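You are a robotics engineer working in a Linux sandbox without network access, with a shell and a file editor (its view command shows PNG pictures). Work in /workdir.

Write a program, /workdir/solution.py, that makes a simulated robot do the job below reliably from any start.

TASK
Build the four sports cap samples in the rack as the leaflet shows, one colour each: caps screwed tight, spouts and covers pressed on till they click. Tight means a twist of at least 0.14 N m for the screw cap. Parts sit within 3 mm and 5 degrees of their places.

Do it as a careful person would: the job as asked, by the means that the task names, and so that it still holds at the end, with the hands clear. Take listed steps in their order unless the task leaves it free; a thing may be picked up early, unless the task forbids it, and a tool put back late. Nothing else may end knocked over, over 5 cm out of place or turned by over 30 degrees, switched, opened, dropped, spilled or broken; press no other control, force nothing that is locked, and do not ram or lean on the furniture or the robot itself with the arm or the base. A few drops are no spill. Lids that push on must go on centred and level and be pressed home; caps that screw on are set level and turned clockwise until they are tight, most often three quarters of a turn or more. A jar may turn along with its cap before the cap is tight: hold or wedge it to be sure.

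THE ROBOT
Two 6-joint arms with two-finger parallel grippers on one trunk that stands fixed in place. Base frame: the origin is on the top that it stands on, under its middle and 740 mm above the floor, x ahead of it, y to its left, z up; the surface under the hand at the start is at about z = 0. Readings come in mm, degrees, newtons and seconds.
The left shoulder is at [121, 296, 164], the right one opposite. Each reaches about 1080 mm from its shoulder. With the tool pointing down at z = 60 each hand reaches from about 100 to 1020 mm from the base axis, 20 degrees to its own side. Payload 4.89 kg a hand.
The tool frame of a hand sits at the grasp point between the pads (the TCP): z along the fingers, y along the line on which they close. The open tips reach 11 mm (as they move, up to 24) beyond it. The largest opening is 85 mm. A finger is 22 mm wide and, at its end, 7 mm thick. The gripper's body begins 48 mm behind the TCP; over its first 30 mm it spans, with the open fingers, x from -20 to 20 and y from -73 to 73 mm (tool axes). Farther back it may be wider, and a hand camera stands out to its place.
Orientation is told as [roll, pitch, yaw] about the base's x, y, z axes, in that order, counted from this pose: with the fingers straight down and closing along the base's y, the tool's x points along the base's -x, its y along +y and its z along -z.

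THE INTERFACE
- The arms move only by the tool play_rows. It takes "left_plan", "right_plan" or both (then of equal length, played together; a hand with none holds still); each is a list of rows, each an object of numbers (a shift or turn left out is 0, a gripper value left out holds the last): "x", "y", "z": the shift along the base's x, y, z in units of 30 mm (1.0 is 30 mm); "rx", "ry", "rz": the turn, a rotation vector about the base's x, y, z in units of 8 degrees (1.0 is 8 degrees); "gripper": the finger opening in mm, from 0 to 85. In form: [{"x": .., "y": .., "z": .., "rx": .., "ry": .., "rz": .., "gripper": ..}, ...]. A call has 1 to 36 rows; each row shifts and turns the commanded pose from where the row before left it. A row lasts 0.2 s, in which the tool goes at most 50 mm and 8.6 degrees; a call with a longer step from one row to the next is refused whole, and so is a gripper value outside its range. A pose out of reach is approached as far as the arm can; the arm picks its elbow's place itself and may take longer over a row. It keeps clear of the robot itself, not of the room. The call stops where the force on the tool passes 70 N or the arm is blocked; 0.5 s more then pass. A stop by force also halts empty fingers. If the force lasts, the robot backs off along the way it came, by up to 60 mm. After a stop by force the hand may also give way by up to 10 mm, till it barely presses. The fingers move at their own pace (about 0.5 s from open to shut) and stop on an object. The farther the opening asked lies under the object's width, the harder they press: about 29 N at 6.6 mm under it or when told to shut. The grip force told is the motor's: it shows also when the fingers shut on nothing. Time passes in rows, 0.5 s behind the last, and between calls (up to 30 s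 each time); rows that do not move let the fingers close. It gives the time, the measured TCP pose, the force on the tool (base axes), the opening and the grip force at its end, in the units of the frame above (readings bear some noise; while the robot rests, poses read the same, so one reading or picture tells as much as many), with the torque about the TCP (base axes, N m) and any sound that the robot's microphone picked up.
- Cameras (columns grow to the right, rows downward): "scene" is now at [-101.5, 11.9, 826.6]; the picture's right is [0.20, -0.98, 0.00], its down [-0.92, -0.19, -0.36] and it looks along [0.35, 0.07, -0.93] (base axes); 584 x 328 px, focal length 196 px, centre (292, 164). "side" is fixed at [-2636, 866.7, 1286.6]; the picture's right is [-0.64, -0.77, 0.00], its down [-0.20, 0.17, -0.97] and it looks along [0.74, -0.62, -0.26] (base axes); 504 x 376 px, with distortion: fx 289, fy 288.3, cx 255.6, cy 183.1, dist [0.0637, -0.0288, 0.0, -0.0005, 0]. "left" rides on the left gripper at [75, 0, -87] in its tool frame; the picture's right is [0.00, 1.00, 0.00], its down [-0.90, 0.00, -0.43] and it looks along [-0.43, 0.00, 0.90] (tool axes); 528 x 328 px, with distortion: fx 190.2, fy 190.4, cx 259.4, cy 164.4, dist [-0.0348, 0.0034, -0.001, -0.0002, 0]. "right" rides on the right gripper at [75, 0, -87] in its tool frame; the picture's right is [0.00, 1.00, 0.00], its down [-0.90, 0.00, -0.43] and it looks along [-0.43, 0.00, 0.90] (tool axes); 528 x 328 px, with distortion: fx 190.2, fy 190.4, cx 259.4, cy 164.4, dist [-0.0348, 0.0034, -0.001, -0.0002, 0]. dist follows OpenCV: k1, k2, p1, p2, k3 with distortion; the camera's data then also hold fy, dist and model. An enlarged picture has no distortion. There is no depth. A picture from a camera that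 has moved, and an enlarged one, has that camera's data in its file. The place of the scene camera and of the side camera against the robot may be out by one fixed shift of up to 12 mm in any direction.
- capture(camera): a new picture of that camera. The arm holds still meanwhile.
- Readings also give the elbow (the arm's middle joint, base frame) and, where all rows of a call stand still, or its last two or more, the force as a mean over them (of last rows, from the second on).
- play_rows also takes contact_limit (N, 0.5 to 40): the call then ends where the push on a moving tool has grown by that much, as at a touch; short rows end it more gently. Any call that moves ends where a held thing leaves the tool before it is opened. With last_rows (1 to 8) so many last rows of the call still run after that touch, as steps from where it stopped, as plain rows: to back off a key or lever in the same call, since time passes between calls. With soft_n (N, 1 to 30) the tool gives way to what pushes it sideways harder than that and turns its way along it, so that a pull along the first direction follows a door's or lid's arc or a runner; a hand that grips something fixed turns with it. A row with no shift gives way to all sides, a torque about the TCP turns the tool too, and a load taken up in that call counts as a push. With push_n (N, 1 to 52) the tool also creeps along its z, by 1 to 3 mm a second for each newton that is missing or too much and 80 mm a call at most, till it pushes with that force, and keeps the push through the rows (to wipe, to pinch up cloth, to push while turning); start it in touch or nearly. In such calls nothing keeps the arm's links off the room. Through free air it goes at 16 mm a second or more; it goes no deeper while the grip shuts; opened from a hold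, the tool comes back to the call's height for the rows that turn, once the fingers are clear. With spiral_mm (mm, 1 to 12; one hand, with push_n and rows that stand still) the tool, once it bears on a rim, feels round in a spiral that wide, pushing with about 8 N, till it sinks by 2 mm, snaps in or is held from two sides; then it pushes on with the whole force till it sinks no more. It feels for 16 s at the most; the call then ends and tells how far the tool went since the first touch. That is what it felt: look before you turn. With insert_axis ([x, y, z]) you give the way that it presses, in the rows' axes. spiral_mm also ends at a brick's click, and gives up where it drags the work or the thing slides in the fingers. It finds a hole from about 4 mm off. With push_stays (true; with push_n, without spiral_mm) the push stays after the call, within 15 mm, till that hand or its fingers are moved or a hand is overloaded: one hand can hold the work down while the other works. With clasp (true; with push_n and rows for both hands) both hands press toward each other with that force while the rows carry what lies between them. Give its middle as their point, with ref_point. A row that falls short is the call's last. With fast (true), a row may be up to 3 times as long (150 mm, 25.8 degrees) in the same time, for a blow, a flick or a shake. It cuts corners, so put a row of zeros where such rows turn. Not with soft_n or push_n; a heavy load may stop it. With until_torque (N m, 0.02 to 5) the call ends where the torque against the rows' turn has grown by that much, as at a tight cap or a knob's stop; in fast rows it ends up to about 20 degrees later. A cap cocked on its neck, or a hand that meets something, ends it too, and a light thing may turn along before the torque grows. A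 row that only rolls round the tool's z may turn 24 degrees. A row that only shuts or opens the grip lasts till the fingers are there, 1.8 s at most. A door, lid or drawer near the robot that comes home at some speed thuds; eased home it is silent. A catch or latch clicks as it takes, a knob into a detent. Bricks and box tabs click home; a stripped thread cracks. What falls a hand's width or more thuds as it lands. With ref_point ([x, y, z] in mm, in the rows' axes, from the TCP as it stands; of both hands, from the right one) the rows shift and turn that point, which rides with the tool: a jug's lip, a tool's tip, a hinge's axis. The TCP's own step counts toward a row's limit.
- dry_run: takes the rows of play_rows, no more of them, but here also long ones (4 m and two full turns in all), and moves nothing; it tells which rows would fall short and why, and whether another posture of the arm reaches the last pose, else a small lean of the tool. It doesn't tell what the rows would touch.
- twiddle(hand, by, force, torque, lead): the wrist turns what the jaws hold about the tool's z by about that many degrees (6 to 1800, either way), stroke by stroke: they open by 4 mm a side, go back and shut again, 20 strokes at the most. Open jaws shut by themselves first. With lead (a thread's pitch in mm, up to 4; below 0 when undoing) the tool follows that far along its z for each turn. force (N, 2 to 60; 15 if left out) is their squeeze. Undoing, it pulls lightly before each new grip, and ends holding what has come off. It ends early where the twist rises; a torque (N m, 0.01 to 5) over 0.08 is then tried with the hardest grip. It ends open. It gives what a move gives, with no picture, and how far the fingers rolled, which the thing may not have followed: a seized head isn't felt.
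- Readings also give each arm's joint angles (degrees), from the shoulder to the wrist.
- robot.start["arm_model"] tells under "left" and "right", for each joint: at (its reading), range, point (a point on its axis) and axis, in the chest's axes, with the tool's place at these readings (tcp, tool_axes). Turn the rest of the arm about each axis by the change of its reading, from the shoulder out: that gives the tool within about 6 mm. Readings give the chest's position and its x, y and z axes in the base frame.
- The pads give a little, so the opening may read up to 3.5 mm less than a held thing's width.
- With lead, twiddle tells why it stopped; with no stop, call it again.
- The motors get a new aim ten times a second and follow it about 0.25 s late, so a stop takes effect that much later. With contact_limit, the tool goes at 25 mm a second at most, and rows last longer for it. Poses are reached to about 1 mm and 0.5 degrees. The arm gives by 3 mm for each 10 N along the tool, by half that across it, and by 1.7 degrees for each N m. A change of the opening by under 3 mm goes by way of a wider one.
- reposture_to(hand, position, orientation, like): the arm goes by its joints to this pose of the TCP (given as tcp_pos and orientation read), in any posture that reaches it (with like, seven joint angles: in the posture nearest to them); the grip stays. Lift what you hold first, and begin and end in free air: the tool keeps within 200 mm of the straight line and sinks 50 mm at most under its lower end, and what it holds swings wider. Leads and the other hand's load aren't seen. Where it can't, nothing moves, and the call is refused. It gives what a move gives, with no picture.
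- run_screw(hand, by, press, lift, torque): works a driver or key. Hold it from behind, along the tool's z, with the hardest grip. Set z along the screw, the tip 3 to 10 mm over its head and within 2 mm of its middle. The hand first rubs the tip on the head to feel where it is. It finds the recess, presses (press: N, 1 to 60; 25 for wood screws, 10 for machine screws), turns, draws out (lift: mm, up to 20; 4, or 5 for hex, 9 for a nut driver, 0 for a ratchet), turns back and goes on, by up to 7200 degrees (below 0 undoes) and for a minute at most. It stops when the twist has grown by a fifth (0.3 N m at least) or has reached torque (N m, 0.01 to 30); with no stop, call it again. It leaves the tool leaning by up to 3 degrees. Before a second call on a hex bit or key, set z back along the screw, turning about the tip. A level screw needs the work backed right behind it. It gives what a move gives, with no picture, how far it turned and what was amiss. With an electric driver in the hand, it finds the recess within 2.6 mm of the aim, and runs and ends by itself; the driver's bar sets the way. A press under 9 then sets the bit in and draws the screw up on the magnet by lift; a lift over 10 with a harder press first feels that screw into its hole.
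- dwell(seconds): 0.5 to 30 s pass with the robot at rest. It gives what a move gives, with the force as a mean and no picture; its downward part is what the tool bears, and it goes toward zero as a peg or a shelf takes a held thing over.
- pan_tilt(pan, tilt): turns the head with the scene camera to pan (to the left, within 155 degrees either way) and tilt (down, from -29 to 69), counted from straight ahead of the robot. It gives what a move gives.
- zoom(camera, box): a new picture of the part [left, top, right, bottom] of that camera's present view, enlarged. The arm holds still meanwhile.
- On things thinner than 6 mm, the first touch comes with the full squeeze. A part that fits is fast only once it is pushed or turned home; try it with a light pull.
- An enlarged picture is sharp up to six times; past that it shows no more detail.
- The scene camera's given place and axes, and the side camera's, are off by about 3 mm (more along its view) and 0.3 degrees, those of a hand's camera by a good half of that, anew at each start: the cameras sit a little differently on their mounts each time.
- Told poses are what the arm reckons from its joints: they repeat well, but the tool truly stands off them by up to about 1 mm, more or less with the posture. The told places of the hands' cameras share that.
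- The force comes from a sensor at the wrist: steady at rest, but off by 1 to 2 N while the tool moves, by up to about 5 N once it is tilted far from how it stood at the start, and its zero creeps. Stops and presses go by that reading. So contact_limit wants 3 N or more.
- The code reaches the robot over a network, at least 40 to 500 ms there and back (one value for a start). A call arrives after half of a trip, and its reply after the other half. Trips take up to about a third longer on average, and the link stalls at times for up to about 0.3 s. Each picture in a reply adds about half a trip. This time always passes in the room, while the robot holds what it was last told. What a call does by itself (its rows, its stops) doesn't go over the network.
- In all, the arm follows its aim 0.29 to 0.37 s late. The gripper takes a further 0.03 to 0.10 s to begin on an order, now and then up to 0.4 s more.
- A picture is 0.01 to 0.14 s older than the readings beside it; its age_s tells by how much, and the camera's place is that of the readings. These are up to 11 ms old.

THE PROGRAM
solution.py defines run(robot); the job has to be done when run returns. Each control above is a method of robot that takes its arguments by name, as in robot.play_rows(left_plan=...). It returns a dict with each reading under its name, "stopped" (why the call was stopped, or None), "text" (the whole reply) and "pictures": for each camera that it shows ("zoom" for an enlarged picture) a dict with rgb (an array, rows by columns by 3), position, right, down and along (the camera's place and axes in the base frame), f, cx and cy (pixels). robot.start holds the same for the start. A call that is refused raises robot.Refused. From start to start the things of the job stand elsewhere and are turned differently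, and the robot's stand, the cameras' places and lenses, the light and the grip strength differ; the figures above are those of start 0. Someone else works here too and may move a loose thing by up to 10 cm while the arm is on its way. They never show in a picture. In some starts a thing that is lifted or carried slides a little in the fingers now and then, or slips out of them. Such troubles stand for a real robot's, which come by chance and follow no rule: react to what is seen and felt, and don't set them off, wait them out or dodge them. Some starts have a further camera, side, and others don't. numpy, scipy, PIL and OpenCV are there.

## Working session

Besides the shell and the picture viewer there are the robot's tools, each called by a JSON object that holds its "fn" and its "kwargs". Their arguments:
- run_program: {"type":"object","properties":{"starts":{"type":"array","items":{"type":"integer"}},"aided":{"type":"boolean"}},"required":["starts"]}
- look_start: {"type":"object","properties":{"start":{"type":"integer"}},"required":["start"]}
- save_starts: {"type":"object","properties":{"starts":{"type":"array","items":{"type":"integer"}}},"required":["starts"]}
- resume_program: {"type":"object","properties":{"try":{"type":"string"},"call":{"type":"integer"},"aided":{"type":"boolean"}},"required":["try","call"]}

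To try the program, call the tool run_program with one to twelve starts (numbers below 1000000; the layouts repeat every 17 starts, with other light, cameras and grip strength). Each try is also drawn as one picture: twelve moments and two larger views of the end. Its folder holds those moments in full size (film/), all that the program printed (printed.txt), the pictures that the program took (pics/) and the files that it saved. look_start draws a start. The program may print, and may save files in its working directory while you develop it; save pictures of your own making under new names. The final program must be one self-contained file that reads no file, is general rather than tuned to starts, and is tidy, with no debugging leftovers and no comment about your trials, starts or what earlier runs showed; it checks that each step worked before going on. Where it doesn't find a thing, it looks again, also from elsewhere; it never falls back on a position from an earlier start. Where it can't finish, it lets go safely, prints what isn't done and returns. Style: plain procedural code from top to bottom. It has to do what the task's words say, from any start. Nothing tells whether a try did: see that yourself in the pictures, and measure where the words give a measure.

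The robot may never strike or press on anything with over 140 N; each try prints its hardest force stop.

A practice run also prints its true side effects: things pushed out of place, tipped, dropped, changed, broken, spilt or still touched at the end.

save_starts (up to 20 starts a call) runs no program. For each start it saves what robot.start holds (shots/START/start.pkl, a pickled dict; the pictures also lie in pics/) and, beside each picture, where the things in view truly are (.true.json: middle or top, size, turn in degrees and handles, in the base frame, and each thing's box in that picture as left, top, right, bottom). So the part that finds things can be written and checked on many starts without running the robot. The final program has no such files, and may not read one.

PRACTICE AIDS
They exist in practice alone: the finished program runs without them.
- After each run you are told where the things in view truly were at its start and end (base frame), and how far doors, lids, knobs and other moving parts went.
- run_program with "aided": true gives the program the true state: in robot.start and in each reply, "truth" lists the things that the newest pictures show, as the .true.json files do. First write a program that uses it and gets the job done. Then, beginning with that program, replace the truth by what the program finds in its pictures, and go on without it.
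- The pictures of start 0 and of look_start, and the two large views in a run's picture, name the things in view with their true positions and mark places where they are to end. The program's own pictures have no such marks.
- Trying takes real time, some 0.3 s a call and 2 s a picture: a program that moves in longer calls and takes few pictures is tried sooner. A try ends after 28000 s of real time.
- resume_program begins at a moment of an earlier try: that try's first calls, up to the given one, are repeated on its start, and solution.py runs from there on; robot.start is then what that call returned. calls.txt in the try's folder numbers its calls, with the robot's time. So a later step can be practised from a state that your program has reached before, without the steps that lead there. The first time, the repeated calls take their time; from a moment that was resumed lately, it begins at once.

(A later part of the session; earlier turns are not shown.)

View /workdir/pics/m.png

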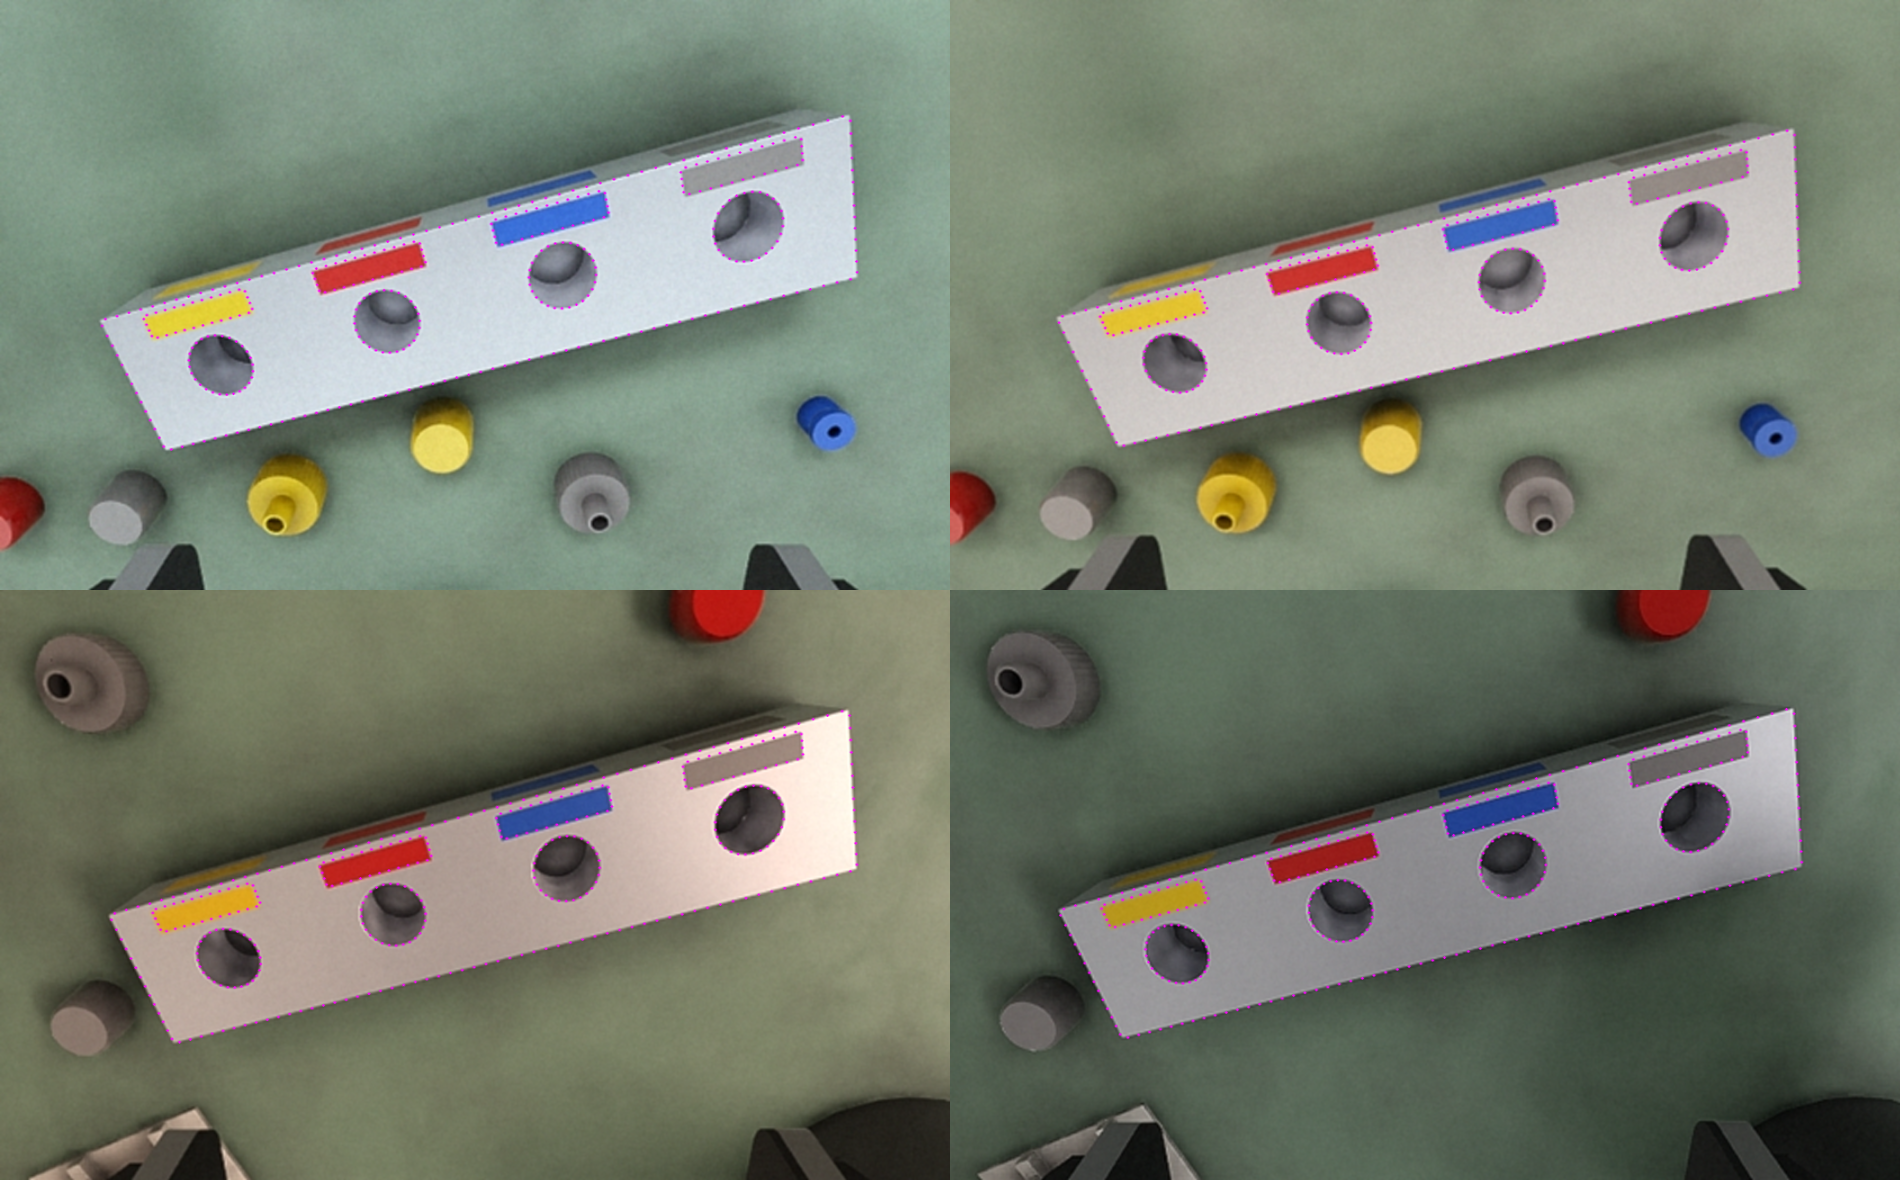

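```bash
cd /workdir && ls -la . src dev && cat src/00_head.py
```

```text
.:
total 64
drwxr-xr-x  8 agent agent  4096 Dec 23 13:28 .
drwxr-xr-x 22 root  root   4096 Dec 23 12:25 ..
drwxr-xr-x  2 agent agent  4096 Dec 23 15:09 dev
-rw-r--r--  1 agent agent   651 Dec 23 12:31 mont.py
drwxr-xr-x  2 agent agent  4096 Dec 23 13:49 pics
drwxr-xr-x 37 agent agent  4096 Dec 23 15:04 runs
drwxr-xr-x 19 agent agent  4096 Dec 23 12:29 shots
-rw-r--r--  1 agent agent 21676 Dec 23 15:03 solution.py
drwxr-xr-x  2 agent agent  4096 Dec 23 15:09 src
drwxr-xr-x  3 agent agent  4096 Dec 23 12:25 start0

dev:
total 144
drwxr-xr-x 2 agent agent 4096 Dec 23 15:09 .
drwxr-xr-x 8 agent agent 4096 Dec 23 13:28 ..
-rw-r--r-- 1 agent agent 3099 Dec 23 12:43 base.py
-rw-r--r-- 1 agent agent  636 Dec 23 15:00 chk.py
-rw-r--r-- 1 agent agent  554 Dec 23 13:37 consts_tmp.py
-rw-r--r-- 1 agent agent  859 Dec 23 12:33 e1.py
-rw-r--r-- 1 agent agent 1177 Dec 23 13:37 e10.py
-rw-r--r-- 1 agent agent 1127 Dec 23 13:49 e11.py
-rw-r--r-- 1 agent agent 1004 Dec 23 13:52 e12.py
-rw-r--r-- 1 agent agent  533 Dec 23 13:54 e13.py
-rw-r--r-- 1 agent agent 1362 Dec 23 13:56 e14.py
-rw-r--r-- 1 agent agent 1115 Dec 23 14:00 e15.py
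-rw-r--r-- 1 agent agent  238 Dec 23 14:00 e16.py
-rw-r--r-- 1 agent agent 1501 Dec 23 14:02 e17.py
-rw-r--r-- 1 agent agent 2691 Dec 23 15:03 e18.py
-rw-r--r-- 1 agent agent  505 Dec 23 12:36 e2.py
-rw-r--r-- 1 agent agent 1093 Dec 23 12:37 e3.py
-rw-r--r-- 1 agent agent  826 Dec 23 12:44 e4.py
-rw-r--r-- 1 agent agent 1407 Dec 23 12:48 e5.py
-rw-r--r-- 1 agent agent  805 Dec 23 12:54 e6.py
-rw-r--r-- 1 agent agent  832 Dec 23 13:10 e7.py
-rw-r--r-- 1 agent agent  675 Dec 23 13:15 e8.py
-rw-r--r-- 1 agent agent  990 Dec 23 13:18 e9.py
-rw-r--r-- 1 agent agent 2922 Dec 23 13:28 feas.py
-rw-r--r-- 1 agent agent 2409 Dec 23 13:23 fit1.py
-rw-r--r-- 1 agent agent  803 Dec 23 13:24 fit2.py
-rw-r--r-- 1 agent agent 1913 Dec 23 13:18 kin.py
-rw-r--r-- 1 agent agent  294 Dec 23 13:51 layouts.py
-rw-r--r-- 1 agent agent  994 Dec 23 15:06 logs.py
-rw-r--r-- 1 agent agent 2681 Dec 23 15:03 mock.py
-rw-r--r-- 1 agent agent 3320 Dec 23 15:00 nbv.py
-rw-r--r-- 1 agent agent 1260 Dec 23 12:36 pic.py
-rw-r--r-- 1 agent agent 1021 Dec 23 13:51 reach.py
-rw-r--r-- 1 agent agent  646 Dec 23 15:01 rec.py
-rw-r--r-- 1 agent agent 1017 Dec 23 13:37 tmp_help.py
-rw-r--r-- 1 agent agent 1016 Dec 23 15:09 vis.py

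src:
total 44
drwxr-xr-x 2 agent agent  4096 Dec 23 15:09 .
drwxr-xr-x 8 agent agent  4096 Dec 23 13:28 ..
-rw-r--r-- 1 agent agent  2697 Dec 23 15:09 00_head.py
-rw-r--r-- 1 agent agent  8736 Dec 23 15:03 10_arm.py
-rw-r--r-- 1 agent agent  8038 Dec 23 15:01 20_motion.py
-rw-r--r-- 1 agent agent 10177 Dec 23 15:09 30_picture.py
"""Build the four sports cap samples in the rack: preforms, then screw caps, spouts and dust covers.

Everything is found with the hand cameras. Lengths are in mm, angles in degrees, in the robot's base frame.
"""
import cv2
import numpy as np
from scipy import ndimage
from scipy.spatial.transform import Rotation

# The robot. Capsules are (end, end, radius), boxes are (centre, axes, half size).
UP = np.array([0.0, 0.0, 1.0])
FINGERS_DOWN = np.diag([-1.0, 1.0, -1.0])
HANDS = ("right", "left")
ARM_BASE = np.array([60.0, -420.0, 164.0])
MIRROR = {"right": np.ones(3), "left": np.array([1.0, -1.0, 1.0])}
JOINT_LOW = np.array([-170.0, -95, 2, -66, -170, -175])
JOINT_HIGH = np.array([170.0, 112, 164, 273, 170, 175])
JOINT_SWEEP = np.array([1, 1, 1, 0.6, 0.6, 0.3])
WRIST_BEND = 12
ARM_MARGIN = 35
PARKED = np.array([-155.0, -15, 68, 53, 90, 0])
MAST = [((0, 0, 0), (0, 0, 50), 55), ((-100, 0, 110), (40, 0, 110), 35),
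        ((0, 0, 120), (-150, 0, 740), 25), ((-130, 0, 740), (-110, 0, 840), 60)]
WALL = (np.array([1250.0, 0, 0]), np.eye(3), np.array([500.0, 3000, 3000]))

# Hand places (x, y, yaw) from which the cameras see the whole bench past the arms, and a second set.
SURVEYS = ([("right", 400, -400, -90), ("right", 500, 150, 0), ("right", 150, 50, 0), ("right", 300, 150, 90),
            ("left", 300, -250, -90), ("left", 350, 450, 90)],
           [("left", 400, 350, 90), ("left", 150, -100, 0), ("right", 300, 300, 120), ("right", 300, -100, 90),
            ("right", 500, -150, 0), ("right", 350, -500, -90)])
SURVEY_HEIGHT = 400

# The parts as (height, radius) outlines of solids of revolution, and the circles that show as edges on them.
KINDS = ("preform", "cap", "spout", "cover")
PROFILE = {"preform": [(0, 0), (0.9, 4.4), (3.4, 8.1), (7.1, 10.6), (11.5, 11.5), (74, 11.5), (74, 16.5),
                       (76, 16.5), (76, 12.5), (79, 12.5), (79, 13.7), (93, 13.7)],
           "cap": [(0, 16.75), (19, 16.75), (19, 6), (34, 6)],
           "spout": [(0, 9), (10, 9), (10, 8), (12, 8), (12, 9.5), (18, 9.5)],
           "cover": [(0, 14), (21.5, 13), (24, 11.5)]}
RIMS = {"preform": [(74, 16.5), (76, 16.5), (93, 13.7), (93, 10.9)],
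        "cap": [(0, 16.75), (19, 16.75), (34, 6), (34, 4)],
        "spout": [(0, 9), (18, 9.5), (18, 3)],
        "cover": [(0, 14), (24, 11.5)]}
RACK_SIZE = np.array([270.0, 56.0, 42.0])
HOLES = (-99.0, -33.0, 33.0, 99.0)
HOLE_RADIUS = 12.0
TAG_SIZE = np.array([40.0, 9.0])
TAG_SIDE = -21.0

# Colours as log red and log blue over green, counted from the bench's own colour.
SHADES = {"bench": (0, 0), "grey": (0.16, 0.13), "blue": (-0.08, 0.5), "red": (0.6, 0.13), "yellow": (0.22, -0.4)}
COLOURS = tuple(SHADES)[1:]

state = {}
```

```bash
cd /workdir && cat src/10_arm.py src/20_motion.py
```

```text
# ---------------------------------------------------------------- arm geometry

def rot(axis, degrees):
    return Rotation.from_rotvec(np.radians(degrees) * unit(axis)).as_matrix()


def unit(v):
    v = np.asarray(v, float)
    return v / np.maximum(np.linalg.norm(v, axis=-1, keepdims=True), 1e-9)


def heading(degrees):
    return np.array([np.cos(np.radians(degrees)), np.sin(np.radians(degrees)), 0.0])


def azimuth(v):
    return float(np.degrees(np.arctan2(v[1], v[0])))


def tool_axes(yaw, tilt=0.0, rolled=False):
    """Fingers down, then leaned by tilt toward the heading yaw; rolled puts the camera on that side."""
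    return rot(UP, yaw) @ rot([0, 1, 0], -tilt) @ rot(UP, 180.0 * rolled) @ FINGERS_DOWN


def forward(hand, joints):
    """Joint centres and tool pose for rows of six joint angles. The left arm mirrors the right one."""
    a = np.radians(np.atleast_2d(joints)).T
    u = np.stack([np.cos(a[0]), np.sin(a[0]), 0 * a[0]], 1)
    v = np.cross(UP, u)

    def in_plane(angle):
        return np.sin(angle)[:, None] * u + np.cos(angle)[:, None] * UP

    pitch = a[1] + a[2] - a[3] + np.pi / 2
    f = {"base": ARM_BASE + 0 * u, "v": v, "w": in_plane(pitch)}
    f["shoulder"] = f["base"] + 138 * v
    f["elbow_out"] = f["shoulder"] + 425 * in_plane(a[1])
    f["elbow"] = f["elbow_out"] - 131 * v
    f["wrist1"] = f["elbow"] + 392 * in_plane(a[1] + a[2])
    f["wrist2"] = f["wrist1"] + 127 * v
    f["wrist3"] = f["wrist2"] + 100 * f["w"]
    f["z"] = in_plane(pitch + np.pi / 2) * np.sin(a[4])[:, None] + v * np.cos(a[4])[:, None]
    f["x"] = -f["w"] * np.cos(a[5])[:, None] - np.cross(f["z"], f["w"]) * np.sin(a[5])[:, None]
    f["tcp"] = f["wrist3"] + 242 * f["z"]
    f = {name: value * MIRROR[hand] for name, value in f.items()}
    f["axes"] = np.stack([f["x"], np.cross(f["z"], f["x"]), f["z"]], 2)
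    return f


def inverse(hand, tcp, axes, wrist):
    """Joint angles for tool poses, with the wrist bent to one side (+1) or the other (-1); nan if out of reach."""
    axes = np.reshape(axes, (-1, 3, 3))
    centre = np.atleast_2d(tcp) * MIRROR[hand] - 242 * axes[:, :, 2] * MIRROR[hand] - ARM_BASE
    z = axes[:, :, 2] * MIRROR[hand] + 0 * centre
    x = axes[:, :, 0] * MIRROR[hand] + 0 * centre
    with np.errstate(invalid="ignore", divide="ignore"):
        pan = np.arctan2(centre[:, 1], centre[:, 0]) - np.arcsin(134 / np.hypot(centre[:, 0], centre[:, 1]))
        u = np.stack([np.cos(pan), np.sin(pan), 0 * pan], 1)
        v = np.cross(UP, u)
        bend = wrist * np.arccos(np.clip((z * v).sum(1), -1, 1))
        w = np.cross((z - v * np.cos(bend)[:, None]) / np.sin(bend)[:, None], v)
        out, high = ((centre - 100 * w) * u).sum(1), (centre - 100 * w)[:, 2]
        elbow = np.arccos((out ** 2 + high ** 2 - 425 ** 2 - 392 ** 2) / (2 * 425 * 392))
        lift = np.arctan2(out, high) - np.arctan2(392 * np.sin(elbow), 425 + 392 * np.cos(elbow))
        pitch = lift + elbow + np.pi / 2 - np.arctan2((w * u).sum(1), w[:, 2])
        roll = np.arctan2(-(np.cross(z, w) * x).sum(1), -(w * x).sum(1))
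        bend[np.abs(bend) < np.radians(WRIST_BEND + 1)] = np.nan
        middle = (JOINT_LOW + JOINT_HIGH) / 2
        return (np.degrees(np.stack([pan, lift, elbow, pitch, bend, roll], 1)) - middle + 180) % 360 - 180 + middle


def finger_reach(opening):
    """How far the finger tips stand beyond the TCP."""
    return 24.3 - 13 * (min(max(opening, 0), 85) / 85) ** 2.6


def hand_capsules(opening):
    """The gripper as (end, end, radius) in tool axes."""
    y, z = opening / 2, finger_reach(opening)
    knuckle = -63 - 0.3 * opening
    parts = [((0, -24, -85), (0, 24, -85), 22), ((0, 0, -68), (0, 0, -68), 21),
             ((81, 0, -100), (81, 0, -100), 19), ((45, 0, -118), (62, 0, -110), 9),
             ((-42, 0, -97), (-42, 0, -108), 19)]
    for side in (-1, 1):
        parts.append(((0, side * (y + 25), z - 48), (0, side * 62, knuckle), 11))
        parts.append(((0, side * (y + 12), z - 44), (0, side * (y + 12), z - 44), 13))
        for x in (-1, 1):
            parts.append(((5 * x, side * (y + 6), z - 6), (5 * x, side * (y + 6), z - 36), 6.5))
            parts.append(((12 * x, side * (y + 8), z - 58), (12 * x, side * 14, -78), 7))
    return parts


def link_capsules(f):
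    """The arm's links as (end, end, radius), from the column to the gripper's body."""
    return [(f["base"] - 140 * UP, f["base"] + 20 * UP, 62),
            (f["shoulder"] - 100 * f["v"], f["shoulder"] + 20 * f["v"], 60),
            (f["shoulder"], f["elbow_out"], 50),
            (f["elbow"] + 10 * f["v"], f["elbow"] + 140 * f["v"], 57),
            (f["elbow"], f["wrist1"], 40),
            (f["wrist1"] - 20 * f["v"], f["wrist1"] + 120 * f["v"], 40),
            (f["wrist2"] - 10 * f["w"], f["wrist2"] + 110 * f["w"], 40),
            (f["wrist3"] - 20 * f["z"], f["tcp"] - 178 * f["z"], 40),
            (f["tcp"] - 160 * f["z"], f["tcp"] - 118 * f["z"], 40)]


def arm_capsules(hand, joints, opening):
    """Links and gripper of one arm in one posture, in the base frame."""
    f = forward(hand, joints)
    tcp, axes = f["tcp"][0], f["axes"][0]
    return ([(a[0], b[0], r) for a, b, r in link_capsules(f)]
            + [(tcp + axes @ a, tcp + axes @ b, r) for a, b, r in hand_capsules(opening)])


def beads(capsules):
    """Capsules as strings of spheres: centres, radii and the capsule that each one belongs to."""
    centres, radii, owner = [], [], []
    for i, (a, b, r) in enumerate(capsules):
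        a, b = np.asarray(a, float), np.asarray(b, float)
        length = np.nanmax(np.r_[np.linalg.norm(np.atleast_2d(b - a), axis=1), 0])
        for t in np.linspace(0, 1, int(np.ceil(length / (1.1 * r))) + 1):
            centres.append(a + t * (b - a))
            radii.append(r)
            owner.append(i)
    return np.stack(centres, -2), np.array(radii, float), np.array(owner)


def capsule_gaps(points, capsules):
    """Distance from each point to each capsule's surface."""
    a, b, r = (np.array(column, np.float32) for column in zip(*capsules))
    p = points.reshape(-1, 3).astype(np.float32)
    d = b - a
    dd = (d * d).sum(1) + 1e-6
    along = p @ d.T - (a * d).sum(1)
    t = np.clip(along / dd, 0, 1)
    square = (p * p).sum(1)[:, None] - 2 * (p @ a.T) + (a * a).sum(1) - t * (2 * along - t * dd)
    return (np.sqrt(np.maximum(square, 0)) - r).reshape(points.shape[:-1] + (len(r),))


def box_gap(points, box):
    centre, axes, half = box
    d = np.abs((points - centre) @ axes) - half
    return np.linalg.norm(np.maximum(d, 0), axis=-1) + np.minimum(d.max(-1), 0)


def clearance(hand, joints, opening, scene, load=()):
    """The least room, in mm, that the arm and its load have in each posture; below 0 it may not stand there."""
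    joints = np.atleast_2d(joints)
    room = np.full(len(joints), -99.0)
    with np.errstate(invalid="ignore"):
        valid = ((joints > JOINT_LOW + 3) & (joints < JOINT_HIGH - 3)).all(1)
    for first in range(0, valid.sum(), 150):
        rows = np.flatnonzero(valid)[first:first + 150]
        f = forward(hand, joints[rows])
        links = link_capsules(f)
        link_centres, link_radii, link_owner = beads(links[1:])
        local, hand_radii, _ = beads(hand_capsules(opening) + list(load))
        centres = np.concatenate([link_centres, f["tcp"][:, None] + local @ f["axes"].transpose(0, 2, 1)], 1)
        radii = np.r_[link_radii, hand_radii]
        owner = np.r_[link_owner + 1, np.full(len(hand_radii), len(links))]
        is_link = owner < len(links) - 1

        gap = centres[..., 2] - scene["floor"] * (owner >= 4)
        gap = np.minimum(gap, capsule_gaps(centres, scene["capsules"]).min(-1))
        for box in scene["boxes"]:
            gap = np.minimum(gap, box_gap(centres, box))
        gap = gap - radii - 6 * is_link
        if scene["arm"]:
            other = capsule_gaps(centres, scene["arm"])
            gap = np.minimum(gap, other[..., :len(links) - 1].min(-1) - radii - ARM_MARGIN)
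            gap = np.minimum(gap, other[..., len(links) - 1:].min(-1) - radii - ARM_MARGIN * is_link)

        # The controller refuses postures that bring the wrist or the hand near the arm's own shoulder.
        outer = owner >= 5
        own = np.full((len(rows), outer.sum()), 999.0)
        for a, b, r in links[:3]:
            d = (b - a)[:, None]
            rel = centres[:, outer] - a[:, None]
            t = np.clip((rel * d).sum(2) / (d * d).sum(2), 0, 1)
            own = np.minimum(own, np.linalg.norm(rel - t[..., None] * d, axis=2) - r)
        own = (own - radii[outer] - np.where(is_link[outer], 43, 36)).min(1)
        room[rows] = np.where(own < 0, np.minimum(own, gap.min(1)), np.minimum(gap.min(1), 16 + 2 * own))
    return room
# ---------------------------------------------------------------- moving the arms

class Trouble(Exception):
    """A step did not go as planned."""


def order(name, **arguments):
    """Call the robot and keep its newest readings."""
    reply = getattr(state["robot"], name)(**arguments)
    if "left_tcp_pos" in reply:
        state["readings"] = reply
    return reply


def reading(hand, name):
    return np.array(state["readings"][f"{hand}_{name}"], float)


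def joints_of(hand):
    return np.delete(reading(hand, "joint angles"), 2)


def opening_of(hand):
    return float(reading(hand, "opening"))


def pose_of(hand):
    turn = Rotation.from_euler("xyz", reading(hand, "orientation"), degrees=True).as_matrix()
    return reading(hand, "tcp_pos"), turn @ FINGERS_DOWN


def aim_of(hand):
    """The commanded pose, from which the next row starts."""
    return state["aim"].get(hand) or pose_of(hand)


def other(hand):
    return "left" if hand == "right" else "right"


def turn_between(axes_from, axes_to):
    return np.degrees(Rotation.from_matrix(axes_to @ axes_from.T).as_rotvec())


def follow(hand, poses, grip=None, **options):
    """Play one row for each pose. Gives the reason why the arm stopped early, or None."""
    rows, last = [], aim_of(hand)
    for pose in poses:
        step = np.r_[(pose[0] - last[0]) / 30, turn_between(last[1], pose[1]) / 8]
        rows.append(dict(zip(("x", "y", "z", "rx", "ry", "rz"), map(float, step))))
        last = pose
    if grip is not None:
        rows[0]["gripper"] = float(grip)
    for first in range(0, len(rows), 36):
        reply = order("play_rows", **{f"{hand}_plan": rows[first:first + 36]}, **options)
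        state["sounds"] += str(reply.get("heard", ""))
        stop = reply["stopped"] or next((key for key in reply if "out of reach" in key), None)
        if stop:
            state["aim"][hand] = None
            return stop
    state["aim"][hand] = None if "push_n" in options else last
    return None


def line(start, tcp, axes, step=30.0, turn=7.0):
    """Evenly spaced poses along a straight move."""
    shift, twist = tcp - start[0], turn_between(start[1], axes)
    count = max(1, int(np.ceil(max(np.linalg.norm(shift) / step, np.linalg.norm(twist) / turn))))
    return [(start[0] + shift * t, Rotation.from_rotvec(twist * t, degrees=True).as_matrix() @ start[1])
            for t in np.arange(1, count + 1) / count]


def slide(hand, tcp, axes=None, step=30.0, rest=0, **options):
    """A straight move, then some rows at rest. Gives the reason why the arm stopped early, or None."""
    start = aim_of(hand)
    poses = line(start, np.asarray(tcp, float), start[1] if axes is None else axes, step)
    return follow(hand, poses + poses[-1:] * rest, **options)


def must(stop):
    if stop:
        raise Trouble(stop)


def settle_at(hand, tcp, axes):
    """Go to a nearby pose and trim away what the joints' friction leaves over."""
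    must(slide(hand, tcp, axes, step=10, rest=2))
    for _ in range(2):
        at, turned = pose_of(hand)
        if np.linalg.norm((tcp - at)[:2]) < 0.5:
            break
        aim = aim_of(hand)
        twist = Rotation.from_rotvec(0.5 * turn_between(turned, axes), degrees=True).as_matrix()
        must(slide(hand, aim[0] + 0.7 * (tcp - at), twist @ aim[1], rest=2))


def set_grip(hand, opening):
    order("play_rows", **{f"{hand}_plan": [{"gripper": float(opening)}]})
    return opening_of(hand)


def between(a, b, step=2.5):
    count = max(1, int(np.ceil(np.abs((b - a) * JOINT_SWEEP).max() / step)))
    return a + (b - a) * (np.arange(1, count + 1) / count)[:, None]


def find_path(hand, start, goal, opening, scene, load):
    """Corners of a clear joint path: two random trees grown toward each other, then pulled straight."""
    ends = np.array([start, goal])
    room_at_ends = clearance(hand, ends, opening, scene, load)
    crossing = start[4] * goal[4] < 0

    def free_part(a, b):
        points = between(a, b)
        from_ends = np.linalg.norm((points[:, None] - ends) * JOINT_SWEEP, axis=2)
        need = np.minimum((room_at_ends - 2 + 0.4 * from_ends).min(1), 12)
        good = clearance(hand, points, opening, scene, load) >= need
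        if not crossing:
            good &= np.abs(points[:, 4]) > min(WRIST_BEND, abs(start[4]) - 1)
        return points[:len(points) if good.all() else int(np.argmin(good))], good.all()

    def is_free(a, b):
        return free_part(a, b)[1]

    def grow(tree, target):
        nodes, parents = tree
        near = int(np.argmin(np.linalg.norm((np.array(nodes) - target) * JOINT_SWEEP, axis=1)))
        points, arrived = free_part(nodes[near], target)
        for point in list(points[7:-3:8]) + [target] * int(arrived):
            nodes.append(point)
            parents.append(near)
            near = len(nodes) - 1
        return arrived

    def branch(tree):
        path, i = [], len(tree[0]) - 1
        while i >= 0:
            path.append(tree[0][i])
            i = tree[1][i]
        return path

    if is_free(start, goal):
        return [start, goal]
    random = np.random.default_rng(1)
    trees = [([start], [-1]), ([goal], [-1])]
    for attempt in range(1200):
        mine, theirs = trees[attempt % 2], trees[1 - attempt % 2]
        target = start + (goal - start) * random.uniform() + random.normal(size=6) * (12 + attempt / 12)
        target[1:3] -= random.uniform(0, 25, 2)
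        size = len(mine[0])
        grow(mine, np.clip(target, JOINT_LOW + 5, JOINT_HIGH - 5))
        if len(mine[0]) > size and grow(theirs, mine[0][-1]):
            break
    else:
        raise Trouble(f"no clear way for the {hand} arm")
    path = branch(trees[0])[::-1] + branch(trees[1])[1:]
    corners, i = [start], 0
    while i < len(path) - 1:
        i = next((j for j in range(len(path) - 1, i + 1, -1) if is_free(path[i], path[j])), i + 1)
        corners.append(path[i])
    return corners


def travel(hand, goal, grip=None):
    """Move an arm to a posture along a clear path."""
    start = joints_of(hand)
    if np.linalg.norm(aim_of(hand)[0] - pose_of(hand)[0]) > 1.5:
        state["aim"][hand] = None
    opening = opening_of(hand) if grip is None else max(grip, opening_of(hand))
    corners = find_path(hand, start, goal, opening, scene_for(hand, state["floor"]), state["load"][hand])
    points = []
    for a, b in zip(corners, corners[1:]):
        f = forward(hand, between(a, b, 1.0))
        shift = np.linalg.norm(np.diff(f["tcp"], axis=0), axis=1).max(initial=0)
        twist = np.linalg.norm(np.diff(f["axes"], axis=0), axis=(1, 2)).max(initial=0) * 40.6
        count = int(np.ceil(len(f["tcp"]) * max(shift / 44, twist / 8, 0.11)))
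        points += [a + (b - a) * t for t in np.arange(1, count + 1) / count] + [b]
    poses = []
    for i, point in enumerate(points):
        f = forward(hand, point)
        pose = f["tcp"][0], f["axes"][0]
        before = points[i - 1] if i else start
        if start[4] * goal[4] < 0 and (min(abs(point[4]), abs(before[4])) < WRIST_BEND - 3):
            # Rows cannot steer the wrist through its stretched posture; the joints are moved directly there.
            if poses:
                must(follow(hand, poses, grip))
                poses = []
            if abs(point[4]) >= WRIST_BEND - 3:
                angles = Rotation.from_matrix(pose[1] @ FINGERS_DOWN).as_euler("xyz", degrees=True)
                state["aim"][hand] = None
                try:
                    must(order("reposture_to", hand=hand, position=pose[0].tolist(), orientation=angles.tolist(),
                               like=np.insert(point, 2, 0.0).tolist())["stopped"])
                except state["robot"].Refused as refusal:
                    raise Trouble(str(refusal))
        else:
            poses += line(poses[-1] if poses else aim_of(hand), *pose, step=48, turn=8.5)
    must(follow(hand, poses + poses[-1:], grip))
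    if np.abs(joints_of(hand) - goal).max() > 6:
        raise Trouble(f"the {hand} arm is not in the planned posture")
```

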